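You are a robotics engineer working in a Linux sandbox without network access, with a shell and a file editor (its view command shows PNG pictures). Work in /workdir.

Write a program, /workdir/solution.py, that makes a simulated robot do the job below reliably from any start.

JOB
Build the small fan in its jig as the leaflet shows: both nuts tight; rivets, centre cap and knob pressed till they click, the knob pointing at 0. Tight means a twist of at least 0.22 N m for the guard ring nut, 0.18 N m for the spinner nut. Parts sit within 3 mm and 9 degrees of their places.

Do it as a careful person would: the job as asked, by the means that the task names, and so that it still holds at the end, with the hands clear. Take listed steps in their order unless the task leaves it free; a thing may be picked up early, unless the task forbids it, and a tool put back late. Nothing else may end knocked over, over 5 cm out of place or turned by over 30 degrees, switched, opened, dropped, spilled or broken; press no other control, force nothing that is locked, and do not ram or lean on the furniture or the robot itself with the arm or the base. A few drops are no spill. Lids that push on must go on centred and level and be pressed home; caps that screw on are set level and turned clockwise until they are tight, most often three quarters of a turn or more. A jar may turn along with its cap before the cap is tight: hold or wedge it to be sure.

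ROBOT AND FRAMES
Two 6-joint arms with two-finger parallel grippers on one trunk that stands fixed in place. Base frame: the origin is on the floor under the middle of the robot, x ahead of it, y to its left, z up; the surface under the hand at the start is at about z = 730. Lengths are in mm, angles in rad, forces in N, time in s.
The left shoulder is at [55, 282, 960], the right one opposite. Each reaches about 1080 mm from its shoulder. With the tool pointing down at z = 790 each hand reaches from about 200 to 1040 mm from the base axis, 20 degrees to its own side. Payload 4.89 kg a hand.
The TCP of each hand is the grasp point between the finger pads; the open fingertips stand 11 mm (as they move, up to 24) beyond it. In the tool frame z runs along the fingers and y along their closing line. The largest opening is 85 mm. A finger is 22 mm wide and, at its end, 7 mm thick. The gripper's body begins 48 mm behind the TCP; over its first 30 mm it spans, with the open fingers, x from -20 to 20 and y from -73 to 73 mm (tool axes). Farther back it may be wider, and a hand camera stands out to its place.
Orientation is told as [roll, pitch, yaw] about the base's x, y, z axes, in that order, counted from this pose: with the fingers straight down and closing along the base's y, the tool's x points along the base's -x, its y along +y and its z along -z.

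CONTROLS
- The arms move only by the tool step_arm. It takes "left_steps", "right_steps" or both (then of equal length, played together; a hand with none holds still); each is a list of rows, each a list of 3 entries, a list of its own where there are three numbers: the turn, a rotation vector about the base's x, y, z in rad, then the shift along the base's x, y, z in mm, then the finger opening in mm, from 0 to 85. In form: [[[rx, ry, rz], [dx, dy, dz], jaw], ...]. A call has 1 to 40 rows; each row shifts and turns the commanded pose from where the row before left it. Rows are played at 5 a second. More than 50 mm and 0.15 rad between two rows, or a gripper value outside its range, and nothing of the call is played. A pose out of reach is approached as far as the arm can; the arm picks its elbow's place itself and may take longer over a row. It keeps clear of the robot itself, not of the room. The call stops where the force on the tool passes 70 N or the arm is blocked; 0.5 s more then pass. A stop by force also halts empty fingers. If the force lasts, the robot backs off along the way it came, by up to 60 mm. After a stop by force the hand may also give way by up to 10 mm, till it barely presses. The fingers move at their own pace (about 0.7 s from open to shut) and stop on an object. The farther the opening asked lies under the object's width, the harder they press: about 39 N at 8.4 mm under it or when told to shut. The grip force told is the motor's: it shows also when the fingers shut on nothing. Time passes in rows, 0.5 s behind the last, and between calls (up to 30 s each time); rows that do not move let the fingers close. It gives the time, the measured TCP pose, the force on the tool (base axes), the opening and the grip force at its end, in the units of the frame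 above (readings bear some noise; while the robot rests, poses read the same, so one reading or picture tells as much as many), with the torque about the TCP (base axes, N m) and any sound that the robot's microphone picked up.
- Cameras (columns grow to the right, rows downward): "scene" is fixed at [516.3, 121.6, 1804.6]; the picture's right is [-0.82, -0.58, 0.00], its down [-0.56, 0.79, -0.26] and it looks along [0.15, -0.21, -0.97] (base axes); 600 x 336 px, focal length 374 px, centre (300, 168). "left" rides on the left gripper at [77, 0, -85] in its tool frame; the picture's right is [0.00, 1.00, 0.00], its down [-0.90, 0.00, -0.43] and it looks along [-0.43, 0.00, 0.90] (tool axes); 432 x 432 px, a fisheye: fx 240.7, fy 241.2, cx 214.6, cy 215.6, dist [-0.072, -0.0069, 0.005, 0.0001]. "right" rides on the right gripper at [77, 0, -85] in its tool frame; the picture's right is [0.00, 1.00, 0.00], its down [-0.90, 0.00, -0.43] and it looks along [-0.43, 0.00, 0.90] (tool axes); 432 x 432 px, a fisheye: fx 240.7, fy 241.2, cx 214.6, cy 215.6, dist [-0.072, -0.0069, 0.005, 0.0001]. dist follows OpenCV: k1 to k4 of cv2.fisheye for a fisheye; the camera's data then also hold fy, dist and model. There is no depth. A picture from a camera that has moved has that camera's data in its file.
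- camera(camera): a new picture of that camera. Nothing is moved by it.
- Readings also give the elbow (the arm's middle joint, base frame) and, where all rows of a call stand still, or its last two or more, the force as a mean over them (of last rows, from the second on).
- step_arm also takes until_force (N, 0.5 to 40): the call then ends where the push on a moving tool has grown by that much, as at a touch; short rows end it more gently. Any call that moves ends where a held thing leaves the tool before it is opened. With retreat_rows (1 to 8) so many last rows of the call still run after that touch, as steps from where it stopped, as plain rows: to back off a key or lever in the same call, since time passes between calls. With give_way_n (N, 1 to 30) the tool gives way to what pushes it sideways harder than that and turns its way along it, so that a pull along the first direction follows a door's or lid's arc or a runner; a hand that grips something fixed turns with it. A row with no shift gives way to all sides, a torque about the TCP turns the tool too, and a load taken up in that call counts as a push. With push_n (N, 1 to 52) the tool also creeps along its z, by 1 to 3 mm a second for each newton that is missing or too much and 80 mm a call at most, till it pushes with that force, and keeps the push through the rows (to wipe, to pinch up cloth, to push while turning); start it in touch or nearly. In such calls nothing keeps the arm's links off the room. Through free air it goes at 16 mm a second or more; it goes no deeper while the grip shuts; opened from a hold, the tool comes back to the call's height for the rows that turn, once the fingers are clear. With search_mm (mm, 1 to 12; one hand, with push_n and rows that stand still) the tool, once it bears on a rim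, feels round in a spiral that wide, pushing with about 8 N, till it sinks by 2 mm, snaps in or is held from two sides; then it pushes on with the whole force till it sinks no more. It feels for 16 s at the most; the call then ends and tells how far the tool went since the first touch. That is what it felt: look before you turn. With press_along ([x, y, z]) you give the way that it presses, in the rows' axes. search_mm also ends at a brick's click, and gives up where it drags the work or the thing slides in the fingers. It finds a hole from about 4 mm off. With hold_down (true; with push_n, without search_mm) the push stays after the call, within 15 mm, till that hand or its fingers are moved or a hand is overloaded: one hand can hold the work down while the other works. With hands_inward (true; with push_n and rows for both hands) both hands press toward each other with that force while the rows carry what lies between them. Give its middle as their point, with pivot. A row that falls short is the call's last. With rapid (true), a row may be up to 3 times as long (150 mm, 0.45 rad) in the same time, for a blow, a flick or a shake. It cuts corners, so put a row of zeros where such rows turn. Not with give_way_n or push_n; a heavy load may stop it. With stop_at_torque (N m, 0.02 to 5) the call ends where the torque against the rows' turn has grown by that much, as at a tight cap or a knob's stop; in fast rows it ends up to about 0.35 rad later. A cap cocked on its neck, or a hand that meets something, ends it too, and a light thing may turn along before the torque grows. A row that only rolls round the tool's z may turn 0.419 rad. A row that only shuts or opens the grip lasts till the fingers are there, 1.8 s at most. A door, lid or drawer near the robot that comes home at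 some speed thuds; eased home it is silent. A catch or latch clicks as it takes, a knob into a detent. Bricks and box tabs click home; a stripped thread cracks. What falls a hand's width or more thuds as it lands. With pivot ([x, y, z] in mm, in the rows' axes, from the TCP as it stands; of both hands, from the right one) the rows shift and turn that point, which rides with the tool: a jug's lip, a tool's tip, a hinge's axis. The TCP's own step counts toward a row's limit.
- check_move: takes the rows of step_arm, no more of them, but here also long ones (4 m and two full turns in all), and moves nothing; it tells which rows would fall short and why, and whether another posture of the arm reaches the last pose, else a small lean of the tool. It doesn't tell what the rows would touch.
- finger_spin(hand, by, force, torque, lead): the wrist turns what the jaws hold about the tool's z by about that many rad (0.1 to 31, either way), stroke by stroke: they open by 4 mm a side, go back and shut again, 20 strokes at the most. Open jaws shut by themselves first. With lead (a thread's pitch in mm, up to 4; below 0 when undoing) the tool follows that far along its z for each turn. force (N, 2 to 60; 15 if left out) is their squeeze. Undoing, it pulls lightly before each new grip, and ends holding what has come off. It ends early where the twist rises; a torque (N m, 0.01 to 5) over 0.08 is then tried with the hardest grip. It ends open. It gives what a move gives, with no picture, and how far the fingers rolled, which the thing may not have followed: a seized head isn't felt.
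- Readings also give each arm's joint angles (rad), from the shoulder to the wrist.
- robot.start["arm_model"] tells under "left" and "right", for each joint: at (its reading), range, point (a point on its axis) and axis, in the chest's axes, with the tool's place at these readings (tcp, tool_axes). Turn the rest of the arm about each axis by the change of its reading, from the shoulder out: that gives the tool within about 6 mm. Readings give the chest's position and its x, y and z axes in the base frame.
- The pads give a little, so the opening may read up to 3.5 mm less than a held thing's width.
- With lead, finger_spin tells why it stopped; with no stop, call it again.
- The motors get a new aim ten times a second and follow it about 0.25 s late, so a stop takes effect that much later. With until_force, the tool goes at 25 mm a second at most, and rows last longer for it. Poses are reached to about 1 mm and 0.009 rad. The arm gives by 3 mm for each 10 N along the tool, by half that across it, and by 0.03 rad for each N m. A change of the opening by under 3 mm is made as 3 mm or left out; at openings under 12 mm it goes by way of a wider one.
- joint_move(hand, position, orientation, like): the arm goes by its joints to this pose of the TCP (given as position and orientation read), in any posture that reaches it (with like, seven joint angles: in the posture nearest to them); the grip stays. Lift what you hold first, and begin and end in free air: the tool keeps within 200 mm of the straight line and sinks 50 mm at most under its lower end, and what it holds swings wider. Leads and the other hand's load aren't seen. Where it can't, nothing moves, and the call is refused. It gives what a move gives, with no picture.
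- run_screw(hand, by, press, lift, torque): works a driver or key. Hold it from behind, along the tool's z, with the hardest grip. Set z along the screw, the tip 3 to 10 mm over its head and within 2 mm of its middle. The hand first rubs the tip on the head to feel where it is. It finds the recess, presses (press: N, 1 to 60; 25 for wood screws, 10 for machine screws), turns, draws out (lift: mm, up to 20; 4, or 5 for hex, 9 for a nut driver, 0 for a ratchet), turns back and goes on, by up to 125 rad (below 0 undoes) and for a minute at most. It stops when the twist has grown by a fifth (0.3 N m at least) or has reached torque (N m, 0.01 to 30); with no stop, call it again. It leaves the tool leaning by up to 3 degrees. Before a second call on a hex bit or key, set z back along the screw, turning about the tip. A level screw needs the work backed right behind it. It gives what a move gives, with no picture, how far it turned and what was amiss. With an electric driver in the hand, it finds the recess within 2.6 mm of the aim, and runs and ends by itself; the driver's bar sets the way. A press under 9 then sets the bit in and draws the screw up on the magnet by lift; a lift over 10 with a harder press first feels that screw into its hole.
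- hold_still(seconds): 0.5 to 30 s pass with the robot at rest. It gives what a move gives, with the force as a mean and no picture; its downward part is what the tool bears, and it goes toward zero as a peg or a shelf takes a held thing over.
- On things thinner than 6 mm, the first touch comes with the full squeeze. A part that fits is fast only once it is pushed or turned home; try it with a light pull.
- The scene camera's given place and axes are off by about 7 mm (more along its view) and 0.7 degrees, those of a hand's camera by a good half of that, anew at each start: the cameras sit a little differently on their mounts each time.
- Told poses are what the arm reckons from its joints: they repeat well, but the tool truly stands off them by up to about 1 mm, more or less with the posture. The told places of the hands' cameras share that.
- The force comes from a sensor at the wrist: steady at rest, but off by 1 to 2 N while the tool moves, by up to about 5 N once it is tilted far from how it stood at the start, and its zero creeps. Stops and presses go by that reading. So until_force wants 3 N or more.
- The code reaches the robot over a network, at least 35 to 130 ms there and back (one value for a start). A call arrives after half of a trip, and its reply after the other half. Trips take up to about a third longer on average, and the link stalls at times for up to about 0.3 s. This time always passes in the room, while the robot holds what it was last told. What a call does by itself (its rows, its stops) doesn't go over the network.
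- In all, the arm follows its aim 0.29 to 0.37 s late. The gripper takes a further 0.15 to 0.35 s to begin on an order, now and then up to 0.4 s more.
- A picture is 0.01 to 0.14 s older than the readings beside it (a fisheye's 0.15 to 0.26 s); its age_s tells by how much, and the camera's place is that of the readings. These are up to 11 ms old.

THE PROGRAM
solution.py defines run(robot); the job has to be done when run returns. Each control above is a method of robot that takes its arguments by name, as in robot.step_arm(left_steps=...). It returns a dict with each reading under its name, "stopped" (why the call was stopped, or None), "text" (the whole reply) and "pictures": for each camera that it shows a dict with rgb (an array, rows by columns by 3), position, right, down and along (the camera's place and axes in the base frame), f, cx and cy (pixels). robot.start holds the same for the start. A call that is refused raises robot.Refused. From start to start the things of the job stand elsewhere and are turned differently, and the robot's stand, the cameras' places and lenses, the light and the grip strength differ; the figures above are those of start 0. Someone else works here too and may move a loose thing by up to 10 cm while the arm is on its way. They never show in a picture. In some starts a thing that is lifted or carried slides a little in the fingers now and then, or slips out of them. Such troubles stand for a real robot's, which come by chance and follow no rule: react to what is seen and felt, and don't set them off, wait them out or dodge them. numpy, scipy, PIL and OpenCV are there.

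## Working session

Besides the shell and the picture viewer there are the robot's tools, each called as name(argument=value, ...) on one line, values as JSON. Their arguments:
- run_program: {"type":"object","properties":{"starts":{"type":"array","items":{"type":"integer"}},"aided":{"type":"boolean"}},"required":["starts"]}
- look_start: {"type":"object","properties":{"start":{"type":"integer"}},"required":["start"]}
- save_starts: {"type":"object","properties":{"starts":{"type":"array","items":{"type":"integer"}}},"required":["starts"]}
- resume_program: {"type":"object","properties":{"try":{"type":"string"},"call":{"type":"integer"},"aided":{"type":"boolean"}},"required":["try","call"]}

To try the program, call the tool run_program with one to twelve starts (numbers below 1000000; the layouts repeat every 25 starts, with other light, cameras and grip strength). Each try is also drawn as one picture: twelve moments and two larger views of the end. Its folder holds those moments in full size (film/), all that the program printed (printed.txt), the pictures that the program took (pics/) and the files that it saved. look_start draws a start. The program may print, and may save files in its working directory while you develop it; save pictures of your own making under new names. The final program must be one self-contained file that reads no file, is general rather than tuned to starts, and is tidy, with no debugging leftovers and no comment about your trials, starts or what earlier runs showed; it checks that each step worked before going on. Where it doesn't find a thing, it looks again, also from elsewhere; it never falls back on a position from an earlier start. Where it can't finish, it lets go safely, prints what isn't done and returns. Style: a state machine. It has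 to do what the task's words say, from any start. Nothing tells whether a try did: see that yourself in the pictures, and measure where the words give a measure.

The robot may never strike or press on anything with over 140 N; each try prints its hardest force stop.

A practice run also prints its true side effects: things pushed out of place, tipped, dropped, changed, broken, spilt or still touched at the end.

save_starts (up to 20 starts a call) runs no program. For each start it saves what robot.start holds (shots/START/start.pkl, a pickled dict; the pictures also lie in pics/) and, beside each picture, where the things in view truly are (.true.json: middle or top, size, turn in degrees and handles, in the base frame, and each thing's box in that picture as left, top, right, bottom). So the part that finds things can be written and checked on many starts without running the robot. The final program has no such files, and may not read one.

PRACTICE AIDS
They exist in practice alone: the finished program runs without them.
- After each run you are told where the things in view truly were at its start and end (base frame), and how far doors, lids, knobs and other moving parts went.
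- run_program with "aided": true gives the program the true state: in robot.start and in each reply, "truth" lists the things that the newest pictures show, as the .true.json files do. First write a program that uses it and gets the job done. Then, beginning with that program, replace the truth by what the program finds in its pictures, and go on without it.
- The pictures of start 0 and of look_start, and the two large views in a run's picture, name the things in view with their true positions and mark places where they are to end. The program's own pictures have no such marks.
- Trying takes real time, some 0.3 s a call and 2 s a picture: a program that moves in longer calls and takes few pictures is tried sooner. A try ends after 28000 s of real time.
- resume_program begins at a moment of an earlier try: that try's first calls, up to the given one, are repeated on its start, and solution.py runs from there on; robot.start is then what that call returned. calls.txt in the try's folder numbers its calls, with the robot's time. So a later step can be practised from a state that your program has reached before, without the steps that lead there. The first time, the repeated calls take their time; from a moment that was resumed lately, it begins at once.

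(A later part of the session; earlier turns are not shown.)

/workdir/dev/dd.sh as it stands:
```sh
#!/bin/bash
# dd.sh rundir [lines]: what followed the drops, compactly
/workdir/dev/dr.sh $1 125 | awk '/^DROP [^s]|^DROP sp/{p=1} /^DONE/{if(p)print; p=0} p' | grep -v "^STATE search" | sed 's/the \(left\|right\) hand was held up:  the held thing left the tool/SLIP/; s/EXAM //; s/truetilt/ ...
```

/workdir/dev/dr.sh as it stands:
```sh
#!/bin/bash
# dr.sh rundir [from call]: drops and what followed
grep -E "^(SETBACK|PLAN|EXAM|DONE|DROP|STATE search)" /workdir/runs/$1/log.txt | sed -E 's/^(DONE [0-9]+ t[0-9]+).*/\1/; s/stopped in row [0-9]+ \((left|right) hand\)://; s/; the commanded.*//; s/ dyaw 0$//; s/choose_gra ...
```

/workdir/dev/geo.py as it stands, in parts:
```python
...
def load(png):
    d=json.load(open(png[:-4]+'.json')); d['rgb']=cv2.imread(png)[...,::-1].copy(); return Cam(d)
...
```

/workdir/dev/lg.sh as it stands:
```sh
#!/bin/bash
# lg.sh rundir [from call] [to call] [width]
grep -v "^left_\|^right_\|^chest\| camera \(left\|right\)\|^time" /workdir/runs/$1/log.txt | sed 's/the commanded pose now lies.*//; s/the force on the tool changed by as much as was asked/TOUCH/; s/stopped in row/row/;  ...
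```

run_program(starts=[525,527,529,530,533,535,536,539,542,545,547,549], aided=true)

```text
start 525: the program ran to its end; ended at 1807 s after 745 calls; force stops 0; side effects: none; picture: runs/038_start525/film.png
truly, at the start (base frame, mm): white guard basket middle [818.0, 212.0, 764.0], turned -90.0 degrees; rotor hub middle [665.0, 132.0, 748.0], turned -73.0 degrees; rotor blade middle [644.0, -163.0, 752.0], turned 0.0 degrees; rotor blade middle [644.0, -241.0, 752.0], turned 0.0 degrees; rotor blade middle [644.0, -319.0, 752.0], turned 0.0 degrees; green-rimmed grille middle [818.0, -328.0, 760.0], turned -90.0 degrees; guard ring nut middle [689.0, 45.0, 746.0], turned 179.0 degrees; spinner nut middle [581.0, 230.0, 746.0], turned -12.0 degrees; push rivet middle [602.0, -405.0, 746.0], turned 52.0 degrees; push rivet middle [668.0, -393.0, 753.0], turned -90.0 degrees; push rivet middle [650.0, -467.0, 739.0], turned -57.0 degrees; push rivet middle [668.0, -436.0, 753.0], turned -90.0 degrees; centre cap middle [650.0, 349.0, 745.0], turned 15.0 degrees; dial knob middle [646.0, 197.0, 747.0], turned 177.0 degrees; small fan body middle [734.0, -58.0, 800.0], turned -90.0 degrees
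truly, at the end (base frame, mm): white guard basket middle [818.0, -57.0, 839.0], turned -89.0 degrees; rotor hub middle [817.0, -57.0, 844.0], turned -90.0 degrees; rotor blade middle [790.0, -102.0, 841.0], turned -120.0 degrees; rotor blade middle [792.0, -11.0, 841.0], turned 120.0 degrees; rotor blade middle [870.0, -58.0, 841.0], turned 0.0 degrees; green-rimmed grille middle [819.0, -57.0, 879.0], turned -89.0 degrees; guard ring nut middle [818.0, -57.0, 824.0], turned 161.0 degrees; spinner nut middle [818.0, -57.0, 863.0], turned 150.0 degrees; push rivet middle [734.0, -145.0, 862.0], turned 21.0 degrees; push rivet middle [906.0, -141.0, 862.0], turned -108.0 degrees; push rivet middle [731.0, 26.0, 862.0], turned -22.0 degrees; push rivet middle [902.0, 30.0, 862.0], turned -48.0 degrees; centre cap middle [819.0, -57.0, 898.0], turned -19.0 degrees; dial knob middle [650.0, -57.0, 784.0], turned -91.0 degrees
hub: injected drop
blade: injected drop
blade: injected drop
grille: injected drop
rivet: no grasp fits
centre cap: injected drop
The fan is built.

start 527: the program ran to its end; ended at 1457 s after 587 calls; force stops 0; side effects: none; picture: runs/038_start527/film.png
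truly, at the start (base frame, mm): white guard basket middle [930.0, 333.0, 764.0], turned 180.0 degrees; rotor hub middle [698.0, 167.0, 748.0], turned -90.0 degrees; rotor blade middle [694.0, -114.0, 752.0], turned 0.0 degrees; rotor blade middle [694.0, -192.0, 752.0], turned 0.0 degrees; rotor blade middle [694.0, -270.0, 752.0], turned 0.0 degrees; green-rimmed grille middle [893.0, -348.0, 760.0], turned -86.0 degrees; guard ring nut middle [698.0, 92.0, 746.0], turned -90.0 degrees; spinner nut middle [631.0, 320.0, 746.0], turned 129.0 degrees; push rivet middle [673.0, -343.0, 753.0], turned -90.0 degrees; push rivet middle [722.0, -320.0, 746.0], turned 85.0 degrees; push rivet middle [630.0, -375.0, 737.0], turned 128.0 degrees; push rivet middle [718.0, -386.0, 753.0], turned -90.0 degrees; centre cap middle [676.0, 395.0, 746.0], turned -179.0 degrees; dial knob middle [748.0, 321.0, 747.0], turned -59.0 degrees; small fan body middle [784.0, -8.0, 800.0], turned -90.0 degrees; fan jig board middle [813.0, -8.0, 792.0], turned -90.0 degrees
truly, at the end (base frame, mm): white guard basket middle [858.0, 43.0, 839.0], turned -179.0 degrees; rotor hub middle [858.0, 43.0, 844.0], turned -89.0 degrees; rotor blade middle [833.0, -3.0, 841.0], turned -118.0 degrees; rotor blade middle [910.0, 43.0, 841.0], turned 0.0 degrees; rotor blade middle [831.0, 88.0, 841.0], turned 122.0 degrees; green-rimmed grille middle [869.0, -11.0, 882.0], turned -90.0 degrees; guard ring nut middle [858.0, 43.0, 824.0], turned -66.0 degrees; spinner nut middle [858.0, 43.0, 863.0], turned 131.0 degrees; push rivet middle [669.0, -295.0, 753.0], turned -124.0 degrees; push rivet middle [718.0, -266.0, 746.0], turned 90.0 degrees; push rivet middle [630.0, -375.0, 737.0],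 turned 128.0 degrees; push rivet middle [715.0, -338.0, 753.0], turned -89.0 degrees; centre cap middle [662.0, 445.0, 746.0], turned -178.0 degrees; dial knob middle [735.0, 369.0, 747.0], turned -58.0 degrees
basket: injected drop
basket: it is no longer where it was
blade: injected drop
spinner nut: injected drop
grille: injected drop
grille: it stands 5.3 mm above its seat
grille: it does not sit true in its seat
grille: it does not sit true in its seat
grille: it does not sit true in its seat
grille: it does not sit true in its seat
grille: it does not sit true in its seat
grille: it does not sit true in its seat
Not done: grille, rivet, rivet, rivet, rivet, centre cap, knob

start 529: the program ran to its end; ended at 996 s after 456 calls; force stops 0; side effects: none; picture: runs/038_start529/film.png
truly, at the start (base frame, mm): white guard basket middle [861.0, 269.0, 764.0], turned -86.0 degrees; rotor hub middle [681.0, 171.0, 748.0], turned -26.0 degrees; rotor blade middle [644.0, -114.0, 752.0], turned 0.0 degrees; rotor blade middle [644.0, -192.0, 752.0], turned 0.0 degrees; rotor blade middle [644.0, -270.0, 752.0], turned 0.0 degrees; green-rimmed grille middle [838.0, -271.0, 760.0], turned -94.0 degrees; guard ring nut middle [610.0, 168.0, 746.0], turned 96.0 degrees; spinner nut middle [648.0, 237.0, 749.0], turned -90.0 degrees; push rivet middle [623.0, -343.0, 753.0], turned -90.0 degrees; push rivet middle [668.0, -343.0, 753.0], turned -90.0 degrees; push rivet middle [638.0, -419.0, 737.0], turned -60.0 degrees; push rivet middle [668.0, -386.0, 753.0], turned -90.0 degrees; centre cap middle [659.0, 396.0, 746.0], turned -145.0 degrees; dial knob middle [648.0, 297.0, 747.0], turned -65.0 degrees; small fan body middle [734.0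, -8.0, 800.0], turned -90.0 degrees
truly, at the end (base frame, mm): white guard basket middle [820.0, -8.0, 839.0], turned -90.0 degrees; rotor hub middle [819.0, -9.0, 844.0], turned -90.0 degrees; rotor blade middle [792.0, -54.0, 841.0], turned -119.0 degrees; rotor blade middle [793.0, 37.0, 841.0], turned 121.0 degrees; rotor blade middle [871.0, -9.0, 841.0], turned 1.0 degrees; green-rimmed grille middle [820.0, -8.0, 879.0], turned -90.0 degrees; guard ring nut middle [819.0, -8.0, 824.0], turned 91.0 degrees; spinner nut middle [819.0, -8.0, 863.0], turned -105.0 degrees; push rivet middle [905.0, 77.0, 862.0], turned -52.0 degrees; push rivet middle [640.0, -418.0, 737.0], turned -60.0 degrees; centre cap middle [659.0, 397.0, 746.0], turned -144.0 degrees; dial knob middle [648.0, 297.0, 747.0], turned -65.0 degrees
rivet: injected drop
rivet: the fingers met something on the way down
rivet: the fingers met something on the way down
rivet: it is no longer where it was
rivet: the fingers met something on the way down
rivet: it is no longer where it was
rivet: the fingers met something on the way down
rivet: the fingers met something on the way down
Not done: rivet, rivet, centre cap, knob

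start 530: the program ran to its end; ended at 1852 s after 737 calls; force stops 0; side effects: none; picture: runs/038_start530/film.png
truly, at the start (base frame, mm): white guard basket middle [807.0, 278.0, 764.0], turned 98.0 degrees; rotor hub middle [598.0, 167.0, 748.0], turned -90.0 degrees; rotor blade middle [594.0, -114.0, 752.0], turned 0.0 degrees; rotor blade middle [594.0, -192.0, 752.0], turned 0.0 degrees; rotor blade middle [594.0, -270.0, 752.0], turned 0.0 degrees; green-rimmed grille middle [796.0, -350.0, 760.0], turned -99.0 degrees; guard ring nut middle [598.0, 92.0, 746.0], turned -90.0 degrees; spinner nut middle [598.0, 237.0, 749.0], turned -90.0 degrees; push rivet middle [573.0, -343.0, 753.0], turned -90.0 degrees; push rivet middle [637.0, -318.0, 746.0], turned -122.0 degrees; push rivet middle [514.0, -337.0, 737.0], turned 68.0 degrees; push rivet middle [618.0, -386.0, 753.0], turned -90.0 degrees; centre cap middle [591.0, 377.0, 747.0], turned 48.0 degrees; dial knob middle [577.0, 311.0, 747.0], turned -5.0 degrees; small fan body middle [684.0, -8.0, 800.0], turned -90.0 degrees; fan jig board middle [713.0, -8.0, 792.0], turned -90.0 degrees
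truly, at the end (base frame, mm): white guard basket middle [767.0, -9.0, 839.0], turned 90.0 degrees; rotor hub middle [767.0, -10.0, 844.0], turned -90.0 degrees; rotor blade middle [742.0, 36.0, 841.0], turned 119.0 degrees; rotor blade middle [819.0, -11.0, 841.0], turned 0.0 degrees; rotor blade middle [740.0, -55.0, 841.0], turned -120.0 degrees; green-rimmed grille middle [767.0, -9.0, 879.0], turned -90.0 degrees; guard ring nut middle [767.0, -9.0, 824.0], turned -57.0 degrees; spinner nut middle [767.0, -9.0, 863.0], turned -110.0 degrees; push rivet middle [853.0, -94.0, 862.0], turned -119.0 degrees; push rivet middle [852.0, 77.0, 862.0], turned 36.0 degrees; push rivet middle [682.0, -95.0, 862.0], turned -162.0 degrees; push rivet middle [681.0, 76.0, 862.0], turned 17.0 degrees; centre cap middle [767.0, -9.0, 898.0], turned 32.0 degrees; dial knob middle [599.0, -9.0, 784.0], turned -92.0 degrees
blade: injected drop
blade: injected drop
blade: the fingers are 2.0 mm apart, not on the part
blade: no grasp fits
blade: no grasp fits
blade: no grasp fits
blade: no grasp fits
blade: no grasp fits
rivet: injected drop
The fan is built.

start 533: the program ran to its end; ended at 1571 s after 688 calls; force stops 0; side effects: none; picture: runs/038_start533/film.png
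truly, at the start (base frame, mm): white guard basket middle [718.0, 162.0, 764.0], turned -90.0 degrees; rotor hub middle [484.0, 141.0, 746.0], turned 176.0 degrees; rotor blade middle [544.0, -213.0, 752.0], turned 0.0 degrees; rotor blade middle [544.0, -291.0, 752.0], turned 0.0 degrees; rotor blade middle [544.0, -369.0, 752.0], turned 0.0 degrees; green-rimmed grille middle [743.0, -434.0, 760.0], turned 174.0 degrees; guard ring nut middle [564.0, 72.0, 746.0], turned 130.0 degrees; spinner nut middle [548.0, 137.0, 749.0], turned -90.0 degrees; push rivet middle [523.0, -443.0, 753.0], turned -90.0 degrees; push rivet middle [568.0, -443.0, 753.0], turned -90.0 degrees; push rivet middle [482.0, -475.0, 738.0], turned -102.0 degrees; push rivet middle [568.0, -486.0, 753.0], turned -90.0 degrees; centre cap middle [500.0, 294.0, 744.0], turned -72.0 degrees; dial knob middle [574.0, 196.0, 747.0], turned 170.0 degrees; small fan body middle [634.0, -108.0, 800.0], turned -90.0 degrees; fan jig board middle [663.0, -108.0, 792.0], turned -90.0 degrees
truly, at the end (base frame, mm): white guard basket middle [719.0, -106.0, 839.0], turned -90.0 degrees; rotor hub middle [718.0, -107.0, 844.0], turned 150.0 degrees; rotor blade middle [771.0, -108.0, 840.0], turned 0.0 degrees; rotor blade middle [693.0, -61.0, 841.0], turned 120.0 degrees; rotor blade middle [691.0, -152.0, 841.0], turned -120.0 degrees; green-rimmed grille middle [719.0, -106.0, 879.0], turned 180.0 degrees; guard ring nut middle [718.0, -107.0, 824.0], turned 107.0 degrees; spinner nut middle [718.0, -107.0, 863.0], turned -163.0 degrees; push rivet middle [634.0, -20.0, 862.0], turned -133.0 degrees; push rivet middle [804.0, -192.0, 862.0], turned -97.0 degrees; push rivet middle [633.0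, -192.0, 862.0], turned -63.0 degrees; push rivet middle [805.0, -21.0, 862.0], turned -33.0 degrees; centre cap middle [719.0, -106.0, 898.0], turned -132.0 degrees; dial knob middle [550.0, -107.0, 784.0], turned -90.0 degrees
basket: it does not sit true in its seat
basket: it does not sit true in its seat
grille: injected drop
rivet: injected drop
rivet: the right hand was held up: stopped in row 35 (right hand): the held thing left the tool; the commanded pose is now the measured one
centre cap: injected drop
knob: injected drop
The fan is built.

start 535: the program ran to its end; ended at 1612 s after 726 calls; force stops 0; side effects: none; picture: runs/038_start535/film.png
truly, at the start (base frame, mm): white guard basket middle [737.0, 112.0, 764.0], turned -75.0 degrees; rotor hub middle [548.0, 67.0, 748.0], turned -90.0 degrees; rotor blade middle [544.0, -214.0, 752.0], turned 0.0 degrees; rotor blade middle [544.0, -292.0, 752.0], turned 0.0 degrees; rotor blade middle [544.0, -370.0, 752.0], turned 0.0 degrees; green-rimmed grille middle [718.0, -378.0, 760.0], turned -90.0 degrees; guard ring nut middle [548.0, -8.0, 746.0], turned -90.0 degrees; spinner nut middle [548.0, 137.0, 749.0], turned -90.0 degrees; push rivet middle [523.0, -443.0, 753.0], turned -90.0 degrees; push rivet middle [568.0, -443.0, 753.0], turned -90.0 degrees; push rivet middle [523.0, -486.0, 753.0], turned -90.0 degrees; push rivet middle [568.0, -486.0, 753.0], turned -90.0 degrees; centre cap middle [548.0, 257.0, 747.0], turned -90.0 degrees; dial knob middle [548.0, 197.0, 747.0], turned -65.0 degrees; small fan body middle [634.0, -108.0, 800.0], turned -90.0 degrees; fan jig board middle [663.0, -108.0, 792.0], turned -90.0 degrees
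truly, at the end (base frame, mm): white guard basket middle [718.0, -108.0, 839.0], turned -90.0 degrees; rotor hub middle [717.0, -108.0, 844.0], turned -90.0 degrees; rotor blade middle [770.0, -109.0, 841.0], turned 0.0 degrees; rotor blade middle [692.0, -62.0, 841.0], turned 120.0 degrees; rotor blade middle [691.0, -153.0, 841.0], turned -120.0 degrees; green-rimmed grille middle [719.0, -108.0, 879.0], turned -90.0 degrees; guard ring nut middle [718.0, -108.0, 824.0], turned -79.0 degrees; spinner nut middle [718.0, -108.0, 863.0], turned -113.0 degrees; push rivet middle [633.0, -194.0, 862.0], turned -28.0 degrees; push rivet middle [632.0, -23.0, 862.0], turned -85.0 degrees; push rivet middle [804.0, -193.0, 862.0], turned -99.0 degrees; push rivet middle [803.0, -22.0, 862.0], turned -34.0 degrees; centre cap middle [719.0, -108.0, 898.0], turned -91.0 degrees; dial knob middle [550.0, -109.0, 784.0], turned -91.0 degrees
hub: injected drop
blade: injected drop
grille: injected drop
rivet: injected drop
knob: injected drop
The fan is built.

start 536: the program ran to its end; ended at 1848 s after 822 calls; force stops 0; side effects: none; picture: runs/038_start536/film.png
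truly, at the start (base frame, mm): white guard basket middle [836.0, 365.0, 764.0], turned -69.0 degrees; rotor hub middle [595.0, 155.0, 748.0], turned 133.0 degrees; rotor blade middle [644.0, -114.0, 752.0], turned 0.0 degrees; rotor blade middle [644.0, -192.0, 752.0], turned 0.0 degrees; rotor blade middle [644.0, -270.0, 752.0], turned 0.0 degrees; green-rimmed grille middle [818.0, -278.0, 760.0], turned -90.0 degrees; guard ring nut middle [760.0, -126.0, 746.0], turned -7.0 degrees; spinner nut middle [586.0, 235.0, 747.0], turned 58.0 degrees; push rivet middle [623.0, -343.0, 753.0], turned -90.0 degrees; push rivet middle [661.0, -320.0, 746.0], turned 89.0 degrees; push rivet middle [589.0, -381.0, 740.0], turned -164.0 degrees; push rivet middle [668.0, -386.0, 753.0], turned -90.0 degrees; centre cap middle [621.0, 368.0, 747.0], turned 56.0 degrees; dial knob middle [648.0, 297.0, 747.0], turned -65.0 degrees; small fan body middle [734.0, -8.0, 800.0], turned -90.0 degrees; fan jig board middle [763.0, -8.0, 792.0], turned -90.0 degrees
truly, at the end (base frame, mm): white guard basket middle [819.0, -7.0, 839.0], turned -89.0 degrees; rotor hub middle [819.0, -7.0, 844.0], turned 153.0 degrees; rotor blade middle [794.0, -53.0, 841.0], turned -117.0 degrees; rotor blade middle [792.0, 38.0, 841.0], turned 123.0 degrees; rotor blade middle [872.0, -5.0, 841.0], turned 3.0 degrees; green-rimmed grille middle [819.0, -7.0, 879.0], turned -89.0 degrees; guard ring nut middle [819.0, -7.0, 824.0], turned 12.0 degrees; spinner nut middle [819.0, -7.0, 863.0], turned 86.0 degrees; push rivet middle [905.0, -92.0, 862.0], turned -97.0 degrees; push rivet middle [903.0, 79.0, 862.0], turned -133.0 degrees; push rivet middle [732.0, 78.0, 862.0], turned -78.0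 degrees; push rivet middle [734.0, -93.0, 862.0], turned 36.0 degrees; centre cap middle [819.0, -7.0, 898.0], turned 160.0 degrees; dial knob middle [651.0, -9.0, 784.0], turned -89.0 degrees
guard ring nut: injected drop
hub: injected drop
spinner nut: the left hand was held up: stopped in row 8 (left hand): the held thing left the tool; the commanded pose is now the measured one
grille: injected drop
rivet: the right hand was held up: stopped in row 5 (right hand): the held thing left the tool; the commanded pose is now the measured one
centre cap: injected drop
The fan is built.

start 539: the program ran to its end; ended at 1747 s after 698 calls; force stops 0; side effects: none; picture: runs/038_start539/film.png
truly, at the start (base frame, mm): white guard basket middle [785.0, 243.0, 764.0], turned -169.0 degrees; rotor hub middle [567.0, 165.0, 748.0], turned 163.0 degrees; rotor blade middle [594.0, -113.0, 752.0], turned 0.0 degrees; rotor blade middle [594.0, -191.0, 752.0], turned 0.0 degrees; rotor blade middle [594.0, -269.0, 752.0], turned 0.0 degrees; green-rimmed grille middle [768.0, -278.0, 760.0], turned -90.0 degrees; guard ring nut middle [565.0, 94.0, 746.0], turned -74.0 degrees; spinner nut middle [598.0, 237.0, 749.0], turned -90.0 degrees; push rivet middle [573.0, -343.0, 753.0], turned -90.0 degrees; push rivet middle [618.0, -343.0, 753.0], turned -90.0 degrees; push rivet middle [570.0, -419.0, 742.0], turned -59.0 degrees; push rivet middle [618.0, -386.0, 753.0], turned -90.0 degrees; centre cap middle [598.0, 357.0, 747.0], turned -90.0 degrees; dial knob middle [598.0, 297.0, 747.0], turned -65.0 degrees; small fan body middle [684.0, -8.0, 800.0], turned -90.0 degrees; fan jig board middle [713.0, -8.0, 792.0], turned -90.0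 degrees
truly, at the end (base frame, mm): white guard basket middle [769.0, -9.0, 839.0], turned -180.0 degrees; rotor hub middle [768.0, -9.0, 844.0], turned 149.0 degrees; rotor blade middle [741.0, -54.0, 841.0], turned -121.0 degrees; rotor blade middle [743.0, 37.0, 841.0], turned 120.0 degrees; rotor blade middle [821.0, -11.0, 841.0], turned 0.0 degrees; green-rimmed grille middle [769.0, -9.0, 879.0], turned -90.0 degrees; guard ring nut middle [768.0, -9.0, 824.0], turned -68.0 degrees; spinner nut middle [768.0, -9.0, 863.0], turned -92.0 degrees; push rivet middle [908.0, 286.0, 737.0], turned -28.0 degrees; push rivet middle [830.0, -121.0, 746.0], turned -39.0 degrees; push rivet middle [854.0, 77.0, 862.0], turned -14.0 degrees; centre cap middle [598.0, 356.0, 747.0], turned -90.0 degrees; dial knob middle [598.0, 296.0, 747.0], turned -65.0 degrees
basket: the left hand was held up: stopped in row 7 (left hand): the held thing left the tool; the commanded pose is now the measured one
basket: injected drop
blade: the right hand was held up: stopped in row 8 (right hand): the held thing left the tool; the commanded pose is now the measured one
blade: it stands 10.8 mm above its seat
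blade: it stands 10.9 mm above its seat
blade: the fingers are 0.0 mm apart, not on the part
grille: injected drop
rivet: injected drop
rivet: injected drop
rivet: no grasp fits
rivet: no grasp fits
rivet: the right hand was held up: stopped in row 11 (right hand): the arm was blocked (forearm on something outside); the commanded pose is now the measured one
rivet: the right hand was held up: stopped in row 12 (right hand): the arm was blocked (forearm on something outside); the commanded pose is now the measured one
rivet: the right hand was held up: stopped in row 13 (right hand): the arm was blocked (forearm on something outside); the commanded pose is now the measured one
rivet: the right hand was held up: stopped in row 12 (right hand): the arm was blocked (forearm on something outside); the commanded pose is now the measured one
rivet: the right hand was held up: stopped in row 12 (right hand): the arm was blocked; the commanded pose is now the measured one
rivet: the right hand was held up: stopped in row 14 (right hand): the arm was blocked (forearm on something outside); the commanded pose is now the measured one
Not done: rivet, rivet, centre cap, knob

start 542: the program ran to its end; ended at 1793 s after 767 calls; force stops 0; side effects: none; picture: runs/038_start542/film.png
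truly, at the start (base frame, mm): white guard basket middle [778.0, 326.0, 764.0], turned 112.0 degrees; rotor hub middle [551.0, 166.0, 748.0], turned -160.0 degrees; rotor blade middle [594.0, -114.0, 752.0], turned 0.0 degrees; rotor blade middle [594.0, -192.0, 752.0], turned 0.0 degrees; rotor blade middle [594.0, -270.0, 752.0], turned 0.0 degrees; green-rimmed grille middle [768.0, -278.0, 760.0], turned -90.0 degrees; guard ring nut middle [535.0, 253.0, 744.0], turned 79.0 degrees; spinner nut middle [698.0, 122.0, 749.0], turned -62.0 degrees; push rivet middle [546.0, -343.0, 746.0], turned -44.0 degrees; push rivet middle [644.0, -353.0, 746.0], turned 121.0 degrees; push rivet middle [573.0, -386.0, 753.0], turned -90.0 degrees; push rivet middle [618.0, -386.0, 753.0], turned -90.0 degrees; centre cap middle [559.0, 371.0, 747.0], turned 124.0 degrees; dial knob middle [598.0, 297.0, 747.0], turned -65.0 degrees; small fan body middle [684.0, -8.0, 800.0], turned -90.0 degrees; fan jig board middle [713.0, -8.0, 792.0], turned -90.0 degrees
truly, at the end (base frame, mm): white guard basket middle [767.0, -9.0, 839.0], turned 90.0 degrees; rotor hub middle [767.0, -11.0, 844.0], turned 150.0 degrees; rotor blade middle [740.0, -56.0, 841.0], turned -120.0 degrees; rotor blade middle [820.0, -12.0, 841.0], turned 0.0 degrees; rotor blade middle [742.0, 35.0, 841.0], turned 120.0 degrees; green-rimmed grille middle [767.0, -9.0, 879.0], turned -90.0 degrees; guard ring nut middle [767.0, -10.0, 824.0], turned 81.0 degrees; spinner nut middle [767.0, -10.0, 863.0], turned -16.0 degrees; push rivet middle [681.0, -94.0, 862.0], turned 14.0 degrees; push rivet middle [682.0, 77.0, 862.0], turned 14.0 degrees; push rivet middle [853.0, 76.0, 862.0], turned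 -53.0 degrees; centre cap middle [767.0, -9.0, 898.0], turned -170.0 degrees; dial knob middle [599.0, -9.0, 784.0], turned -91.0 degrees
guard ring nut: injected drop
grille: injected drop
rivet: injected drop
rivet: the fingers are 24.8 mm apart, not on the part
centre cap: injected drop
centre cap: the fingers met something on the way down
The fan is built.

start 545: the program ran to its end; ended at 1370 s after 617 calls; force stops 0; side effects: none; picture: runs/038_start545/film.png
truly, at the start (base frame, mm): white guard basket middle [835.0, 83.0, 764.0], turned 179.0 degrees; rotor hub middle [648.0, 67.0, 748.0], turned -90.0 degrees; rotor blade middle [644.0, -214.0, 752.0], turned 0.0 degrees; rotor blade middle [644.0, -292.0, 752.0], turned 0.0 degrees; rotor blade middle [644.0, -370.0, 752.0], turned 0.0 degrees; green-rimmed grille middle [830.0, -410.0, 760.0], turned 89.0 degrees; guard ring nut middle [662.0, 8.0, 746.0], turned 89.0 degrees; spinner nut middle [648.0, 137.0, 749.0], turned -90.0 degrees; push rivet middle [623.0, -443.0, 753.0], turned -90.0 degrees; push rivet middle [668.0, -443.0, 753.0], turned -90.0 degrees; push rivet middle [595.0, -477.0, 746.0], turned 56.0 degrees; push rivet middle [668.0, -486.0, 753.0], turned -90.0 degrees; centre cap middle [648.0, 274.0, 747.0], turned 114.0 degrees; dial knob middle [648.0, 197.0, 747.0], turned -65.0 degrees; small fan body middle [734.0, -108.0, 800.0], turned -90.0 degrees
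truly, at the end (base frame, mm): white guard basket middle [818.0, -107.0, 839.0], turned -180.0 degrees; rotor hub middle [818.0, -108.0, 844.0], turned -90.0 degrees; rotor blade middle [870.0, -109.0, 841.0], turned 0.0 degrees; rotor blade middle [791.0, -153.0, 841.0], turned -120.0 degrees; rotor blade middle [792.0, -62.0, 841.0], turned 120.0 degrees; green-rimmed grille middle [818.0, -108.0, 879.0], turned 90.0 degrees; guard ring nut middle [817.0, -108.0, 824.0], turned 138.0 degrees; spinner nut middle [817.0, -108.0, 863.0], turned -104.0 degrees; push rivet middle [903.0, -21.0, 862.0], turned -61.0 degrees; push rivet middle [732.0, -194.0, 862.0], turned 48.0 degrees; push rivet middle [731.0, -22.0, 862.0], turned 1.0 degrees; centre cap middle [818.0, -108.0, 898.0], turned 94.0 degrees; dial knob middle [649.0, -108.0, 784.0], turned -89.0 degrees
grille: injected drop
rivet: injected drop
knob: injected drop
The fan is built.

start 547: the program ran to its end; ended at 1453 s after 656 calls; force stops 0; side effects: none; picture: runs/038_start547/film.png
truly, at the start (base frame, mm): white guard basket middle [763.0, 249.0, 764.0], turned 97.0 degrees; rotor hub middle [553.0, 61.0, 748.0], turned -156.0 degrees; rotor blade middle [594.0, -164.0, 752.0], turned 0.0 degrees; rotor blade middle [594.0, -242.0, 752.0], turned 0.0 degrees; rotor blade middle [594.0, -320.0, 752.0], turned 0.0 degrees; green-rimmed grille middle [789.0, -343.0, 760.0], turned 174.0 degrees; guard ring nut middle [630.0, 50.0, 746.0], turned -109.0 degrees; spinner nut middle [598.0, 187.0, 749.0], turned -90.0 degrees; push rivet middle [573.0, -393.0, 753.0], turned -90.0 degrees; push rivet middle [618.0, -393.0, 753.0], turned -90.0 degrees; push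 rivet middle [543.0, -434.0, 746.0], turned -86.0 degrees; push rivet middle [618.0, -436.0, 753.0], turned -90.0 degrees; centre cap middle [557.0, 333.0, 746.0], turned -6.0 degrees; dial knob middle [598.0, 247.0, 747.0], turned -65.0 degrees; small fan body middle [684.0, -58.0, 800.0], turned -90.0 degrees
truly, at the end (base frame, mm): white guard basket middle [768.0, -56.0, 839.0], turned 90.0 degrees; rotor hub middle [768.0, -56.0, 844.0], turned 152.0 degrees; rotor blade middle [743.0, -102.0, 841.0], turned -118.0 degrees; rotor blade middle [821.0, -55.0, 841.0], turned 2.0 degrees; rotor blade middle [741.0, -11.0, 841.0], turned 122.0 degrees; green-rimmed grille middle [769.0, -56.0, 879.0], turned -180.0 degrees; guard ring nut middle [768.0, -56.0, 824.0], turned -130.0 degrees; spinner nut middle [768.0, -56.0, 863.0], turned -135.0 degrees; push rivet middle [683.0, -142.0, 862.0], turned -49.0 degrees; push rivet middle [854.0, -141.0, 862.0], turned -111.0 degrees; push rivet middle [682.0, 29.0, 862.0], turned -16.0 degrees; push rivet middle [853.0, 30.0, 862.0], turned -61.0 degrees; centre cap middle [769.0, -56.0, 898.0], turned 3.0 degrees; dial knob middle [600.0, -58.0, 784.0], turned -90.0 degrees
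spinner nut: injected drop
grille: injected drop
centre cap: injected drop
knob: injected drop
knob: it does not sit true in its seat
The fan is built.

start 549: the program ran to its end; ended at 1489 s after 637 calls; force stops 0; side effects: none; picture: runs/038_start549/film.png
truly, at the start (base frame, mm): white guard basket middle [892.0, 310.0, 764.0], turned 108.0 degrees; rotor hub middle [698.0, 117.0, 748.0], turned -90.0 degrees; rotor blade middle [694.0, -163.0, 752.0], turned 0.0 degrees; rotor blade middle [694.0, -241.0, 752.0], turned 0.0 degrees; rotor blade middle [694.0, -319.0, 752.0], turned 0.0 degrees; green-rimmed grille middle [868.0, -328.0, 760.0], turned -90.0 degrees; guard ring nut middle [698.0, 42.0, 746.0], turned -90.0 degrees; spinner nut middle [677.0, 181.0, 749.0], turned 111.0 degrees; push rivet middle [634.0, -375.0, 737.0], turned 162.0 degrees; push rivet middle [718.0, -393.0, 753.0], turned -90.0 degrees; push rivet middle [673.0, -436.0, 753.0], turned -90.0 degrees; push rivet middle [718.0, -436.0, 753.0], turned -90.0 degrees; centre cap middle [665.0, 352.0, 744.0], turned 17.0 degrees; dial knob middle [698.0, 247.0, 747.0], turned -65.0 degrees; small fan body middle [784.0, -58.0, 800.0], turned -90.0 degrees
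truly, at the end (base frame, mm): white guard basket middle [869.0, -58.0, 839.0], turned -1.0 degrees; rotor hub middle [869.0, -58.0, 844.0], turned -89.0 degrees; rotor blade middle [921.0, -58.0, 841.0], turned 1.0 degrees; rotor blade middle [842.0, -104.0, 841.0], turned -119.0 degrees; rotor blade middle [843.0, -13.0, 841.0], turned 121.0 degrees; green-rimmed grille middle [869.0, -58.0, 879.0], turned -91.0 degrees; guard ring nut middle [869.0, -58.0, 824.0], turned -39.0 degrees; spinner nut middle [869.0, -58.0, 863.0], turned 74.0 degrees; push rivet middle [783.0, -143.0, 862.0], turned 52.0 degrees; push rivet middle [956.0, 27.0, 862.0], turned -52.0 degrees; push rivet middle [785.0, 28.0, 862.0], turned 119.0 degrees; centre cap middle [869.0, -58.0, 898.0], turned 59.0 degrees; dial knob middle [701.0, -59.0, 784.0], turned -90.0 degrees
grille: injected drop
rivet: injected drop
centre cap: injected drop
The fan is built.
```

```bash
cd /workdir; ./dev/dr.sh 038_start527 140 | awk '/^DROP grille/{p=1} p' | head -8; n=$(grep "^DROP grille" runs/038_start527/log.txt | awk '{print $6}'); ./dev/lg.sh 038_start527 $((n+10)) $((n+30)) 230 | grep "^#"; cat > tmp/fanpos.py <<'E'
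import glob,pickle,sys
last=None
for f in sorted(glob.glob('/workdir/runs/%s/v*.pkl'%sys.argv[1])):
    t=[x['centre'] for x in pickle.load(open(f,'rb'))['truth'] if x['name']==sys.argv[2]]
    if t and (last is None or max(abs(a-b) for a,b in zip(t[0],last))>2.5): print(f[-8:-4],t[0]); last=t[0]
E
python3 tmp/fanpos.py 038_start527 'rotor hub'
```

```text
DROP grille row 9/20 n 409 hand [9,-138,210] [([22,-205,29],0)]
EXAM 0.82 T n 421 grille@[21.4,-206.5,32.6] t0 err[-0.7,-1.2,3.2] truetilt 0 dyaw -0
PLAN right cost 0.35 w 40 open 54 pick 3/8 put 3/-3 seat tilt 0 [1,0,128]
SETBACK insert 434 it stands 5.3 mm above its seat
SETBACK inspect 447 it does not sit true in its seat
EXAM 0.75  n 455 grille@[-0.4,-2.2,151.4] t6 err[0.2,-0.9,-0] truetilt 6 dyaw 1
PLAN right cost 0.47 w 40 open 54 pick 7/-1 put 6/-3 seat tilt 0 [1,0,128]
SETBACK inspect 474 it does not sit true in its seat
#420 t1052 R  10r d[-8.6, 141.0, 0.1] j85 -> 840.6,-146,1012 o 0.002,0.15,0 F 0.7,-0.8,0.1 T 0.11,0.08,-0.02 w 85.2/0 
#422 t1057 R  1r d[0.0, 0.0, 0.0] j54 -> 840.6,-146,1012 o 0,0.15,0 F 0.5,-0.7,0.1 T 0.09,0.05,-0.01 w 54.4/0 
#423 t1061 R  14r d[49.2, -69.3, -192.8] j54 -> 890.4,-214.9,819.2 o -0.003,-0.049,0.225 F 0.6,-0.6,0.4 T 0.07,0.07,0.01 w 54.4/0 
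#425 t1062 R  4r d[2.5, -0.2, -12.3] j54 -> 892.9,-214.8,807.6 o -0.002,-0.031,0.224 F 1,-0.9,-0.3 T 0.12,0.13,0.02 w 54.4/0 
#426 t1065 R  8r d[-0.1, -0.1, -14.2] j54 {'until_force': 5.0}-> 892.5,-215.8,792.9 o -0.002,-0.03,0.223 F 0.4,-0.2,0.6 T 0.03,0.05,0 w 54.4/0 
#427 t1066 R  1r d[0.0, 0.0, 0.0] j0 -> 892.4,-215.7,793.3 o 0,-0.03,0.225 F 0.6,-0.9,0.7 T 0.08,0.04,0.03 w 40/36 
#428 t1069 R  8r d[0.0, 0.0, 32.0] j0 -> 892.4,-215.5,824.7 o 0,-0.03,0.225 F 0.3,-0.2,-0.6 T 0.03,0.03,-0.01 w 40/37 
#429 t1073 R  18r d[-23.6, 206.6, 105.7] j0 -> 868.7,-9.3,931.1 o -0.002,-0.045,0.274 F 0.6,0,-0.3 T 0,0.09,0.01 w 39.6/36 
#431 t1074 R  3r d[0.1, 0.2, -5.2] j0 -> 868.9,-9.3,925.1 o -0.002,-0.045,0.276 F 0.3,-0.8,-0.7 T 0.11,0.04,0.01 w 39.6/36 
#432 t1076 R  11r d[0.0, 0.0, -16.5] j0 {'until_force': 4.0}-> 869.8,-8.8,920.6 o 0,-0.047,0.276 F 0.4,-1,0.7 T 0.17,0.07,0.02 w 39.6/35 row 7: TOUCH; 
#433 t1090 R  7r d[0.0, 0.0, 0.0] j0 {'push_n': 8.0, 'press_along': [0, 0, -1], 'search_mm': 3.5}-> 861,-16.9,916.9 o 0.007,-0.04,0.295 F 10.8,-4.4,7.4 T 0.28,-0.01,-0.23 w 39.6/36 the right tool went since the first touch: [-7.8,
#434 t1092 R  5r d[0.0, 0.0, 0.0] j0 {'push_n': 2.0, 'press_along': [0, 0, -1]}-> 859.7,-15.9,916.9 o 0,-0.037,0.295 F 7.1,-1.8,1.3 T 0.02,0.03,-0.25 w 39.6/36 
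#435 t1093 R  4r d[0.0, 0.0, 0.0] j0 -> 859.7,-15.8,916.9 o 0,-0.037,0.295 F 7.2,-1.6,1.5 T 0,0.03,-0.27 w 39.6/35 
#436 t1095 R  7r d[0.0, 0.0, 26.0] j0 -> 857.5,-15,942.9 o 0,-0.037,0.303 F 0.8,-0.5,-0.8 T 0.07,0.1,-0.01 w 39.6/35 
#437 t1098 R  9r d[9.3, 7.3, -12.3] j0 -> 866.5,-7.4,930.2 o 0,-0.039,0.286 F 1.2,-0.5,-0.4 T 0.06,0.17,0.01 w 39.6/36 
#439 t1099 R  3r d[0.6, -1.1, 1.1] j0 -> 867,-8.7,931.2 o 0.047,-0.073,0.258 F 0.6,-1.1,-0.3 T 0.15,0.09,0.02 w 39.6/36 
0003 [698.0, 167.0, 748.0]
0172 [870.0, -9.0, 875.0]
0179 [870.0, -9.0, 844.0]
0430 [861.0, 44.0, 844.0]
0438 [858.0, 43.0, 844.0]
```

```bash
cd /workdir && ./dev/dd.sh 038_start529 22; echo; ./dev/dr.sh 038_start539 130 | awk '/^DROP rivet/{p=1} p' | grep -v "^STATE" | head -24; echo;  ./dev/dd.sh 038_start530 26 | tail -22;  ./dev/dr.sh 038_start525 130 | grep -B2 -A4 "no grasp"
```

```text
DROP rivet row 16/26 n 330 hand [18,-15,225] [([126,-63,7],91),([-149,-335,23],0),([-179,-412,7],91),([87,-84,132],0)]
0.88  n 338 rivet@[-148.3,-334.9,22.8] t0 err[0.6,0.5,-0.1] tt 0
PLAN right 0.83 w 14 open 28 pick 23/1 put 23/8 seat tilt 0 [87,86,120]
DONE 9 t813

DROP rivet row 14/18 n 470 hand [88,-83,204] [([-196,-334,23],0),([62,-112,16],91),([-199,-410,12],180),([-151,-377,23],0)]
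EXAM 0.92  n 478 rivet@[-150.3,-378.1,22.1] t2 err[1,-1.3,-0.8] truetilt 0
PLAN right cost 0.06 w 14 open 28 pick 2/-4 put 0/-43 seat tilt 0 [88,-84,120]
DONE 8 t1235
EXAM 0.98  n 507 rivet@[-195.3,-334.8,22.2] t1 err[0.9,-1.2,-0.8] truetilt 0
PLAN right cost 0.54 w 14 open 28 pick 10/-5 put 9/6 seat tilt 0 [86,86,120]
DROP rivet row 21/25 n 519 hand [85,85,199] [([141,294,7],91),([62,-112,16],91),([-199,-410,12],180),([87,-84,132],0)]
EXAM 0.70  n 529 rivet@[140.5,293.1,7.1] t93 err[-0.2,-1.3,0.1] truetilt 91
SETBACK choose_grasp 529 no grasp fits
EXAM find 0.49  n 538 rivet@[-266.1,-278.3,7.1] t91 err[-67.1,131.1,-4.8] truetilt 180
EXAM 0.66  n 542 rivet@[-198.3,-411,12.5] t179 err[1.1,-1.4,0.6] truetilt 180
PLAN right cost 0.47 w 14 open 28 pick 1/106 put 63/22 board tilt 117 [-60,-370,26]
EXAM 0.78  n 560 rivet@[-64.8,-374.2,16] t89 err[1.4,-0.2,0] truetilt 91
PLAN right cost 0.37 w 6 open 20 pick 0/54 put 44/-79 left hand tilt 45 [-100,-180,185]
DONE 9 t1430
EXAM find 0.47  n 602 rivet@[-265.6,56.8,7.3] t91 err[-327.6,168.2,-8.6] truetilt 91
EXAM 0.73  n 622 rivet@[140.7,293.4,6.9] t93 err[0,-1,-0] truetilt 91
SETBACK choose_grasp 622 no grasp fits
EXAM 0.52  n 630 rivet@[62,-113.3,15.9] t91 err[0.5,-0.9,-0] truetilt 91
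PLAN right cost 2.54 w 14 open 28 pick 63/-151 put 62/-121 board tilt 91 [59,-167,16]
SETBACK pick 633 the right hand was held up:  the arm was blocked (forearm on something outside)
EXAM 0.51  n 642 rivet@[62.2,-113.2,15.7] t90 err[0.7,-1.8,-0.3] truetilt 91
PLAN right cost 2.90 w 14 open 28 pick 63/-151 put 62/-120 board tilt 91 [59,-167,16]
SETBACK pick 645 the right hand was held up:  the arm was blocked (forearm on something outside)

DROP blade row 14/17 n 153 hand [38,-1,175] [([-175,-106,22],0),([22,-39,94],23),([-175,-262,22],0)]
0.84 T n 167 blade@[21.8,-37.6,94] t24 err[0.3,0.9,-0.1] tt 23 dyaw -0
PLAN right 1.97 w 3 open 11 pick 26/7 put 41/-64 board tilt 0 [-59,219,13]
0.83  n 190 blade@[-18.6,214.3,12.9] t10 err[1.3,-0.2,-0.2] tt 13 dyaw -0
PLAN right 1.97 w 3 open 11 pick 26/7 put 41/-64 board tilt 0 [-59,219,13]
PLAN left 0.10 w 3 open 17 pick 10/-20 put 0/21 seat tilt 0 [16,0,108]
DONE 3 t542
DROP blade row 12/24 n 237 hand [-86,-85,183] [([-175,-106,22],0),([52,-1,109],6),([-138,-157,19],144)]
0.83  n 251 blade@[-174.8,-105.1,21] t3 err[-0.1,1,-1.1] tt 0 dyaw -2
PLAN right 0.13 w 3 open 17 pick 3/-19 put 0/96 seat tilt 0 [-6,13,108]
DONE 4 t688
DROP rivet row 8/27 n 546 hand [-54,-189,139] [([85,-86,132],0),([-133,-309,16],91),([-255,-329,7],91),([-81,-252,16],91)]
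0.62  n 554 rivet@[-132.4,-308.7,15.8] t89 err[0.6,0.6,-0.3] tt 91
PLAN right 0.37 w 6 open 20 pick 0/58 put 44/-79 left hand tilt 45 [-100,-180,185]
DONE 9 t1518
DONE 9 t1317
EXAM 0.63  n 535 rivet@[-213.8,-348.1,15.9] t95 err[0.8,-1,0.5] truetilt 91
SETBACK choose_grasp 535 no grasp fits
EXAM 0.71  n 542 rivet@[-214,-348.1,15.9] t94 err[0.6,-0.9,0.5] truetilt 91
PLAN right cost 2.54 w 14 open 18 pick 6/-21 put 2/22 board tilt 91 [-54,-336,16]
EXAM 0.78  n 560 rivet@[-72.1,-335,15.4] t94 err[1.5,-0.5,0] truetilt 91
PLAN right cost 0.35 w 6 open 20 pick 0/20 put 49/-71 left hand tilt 45 [-100,-180,185]
```

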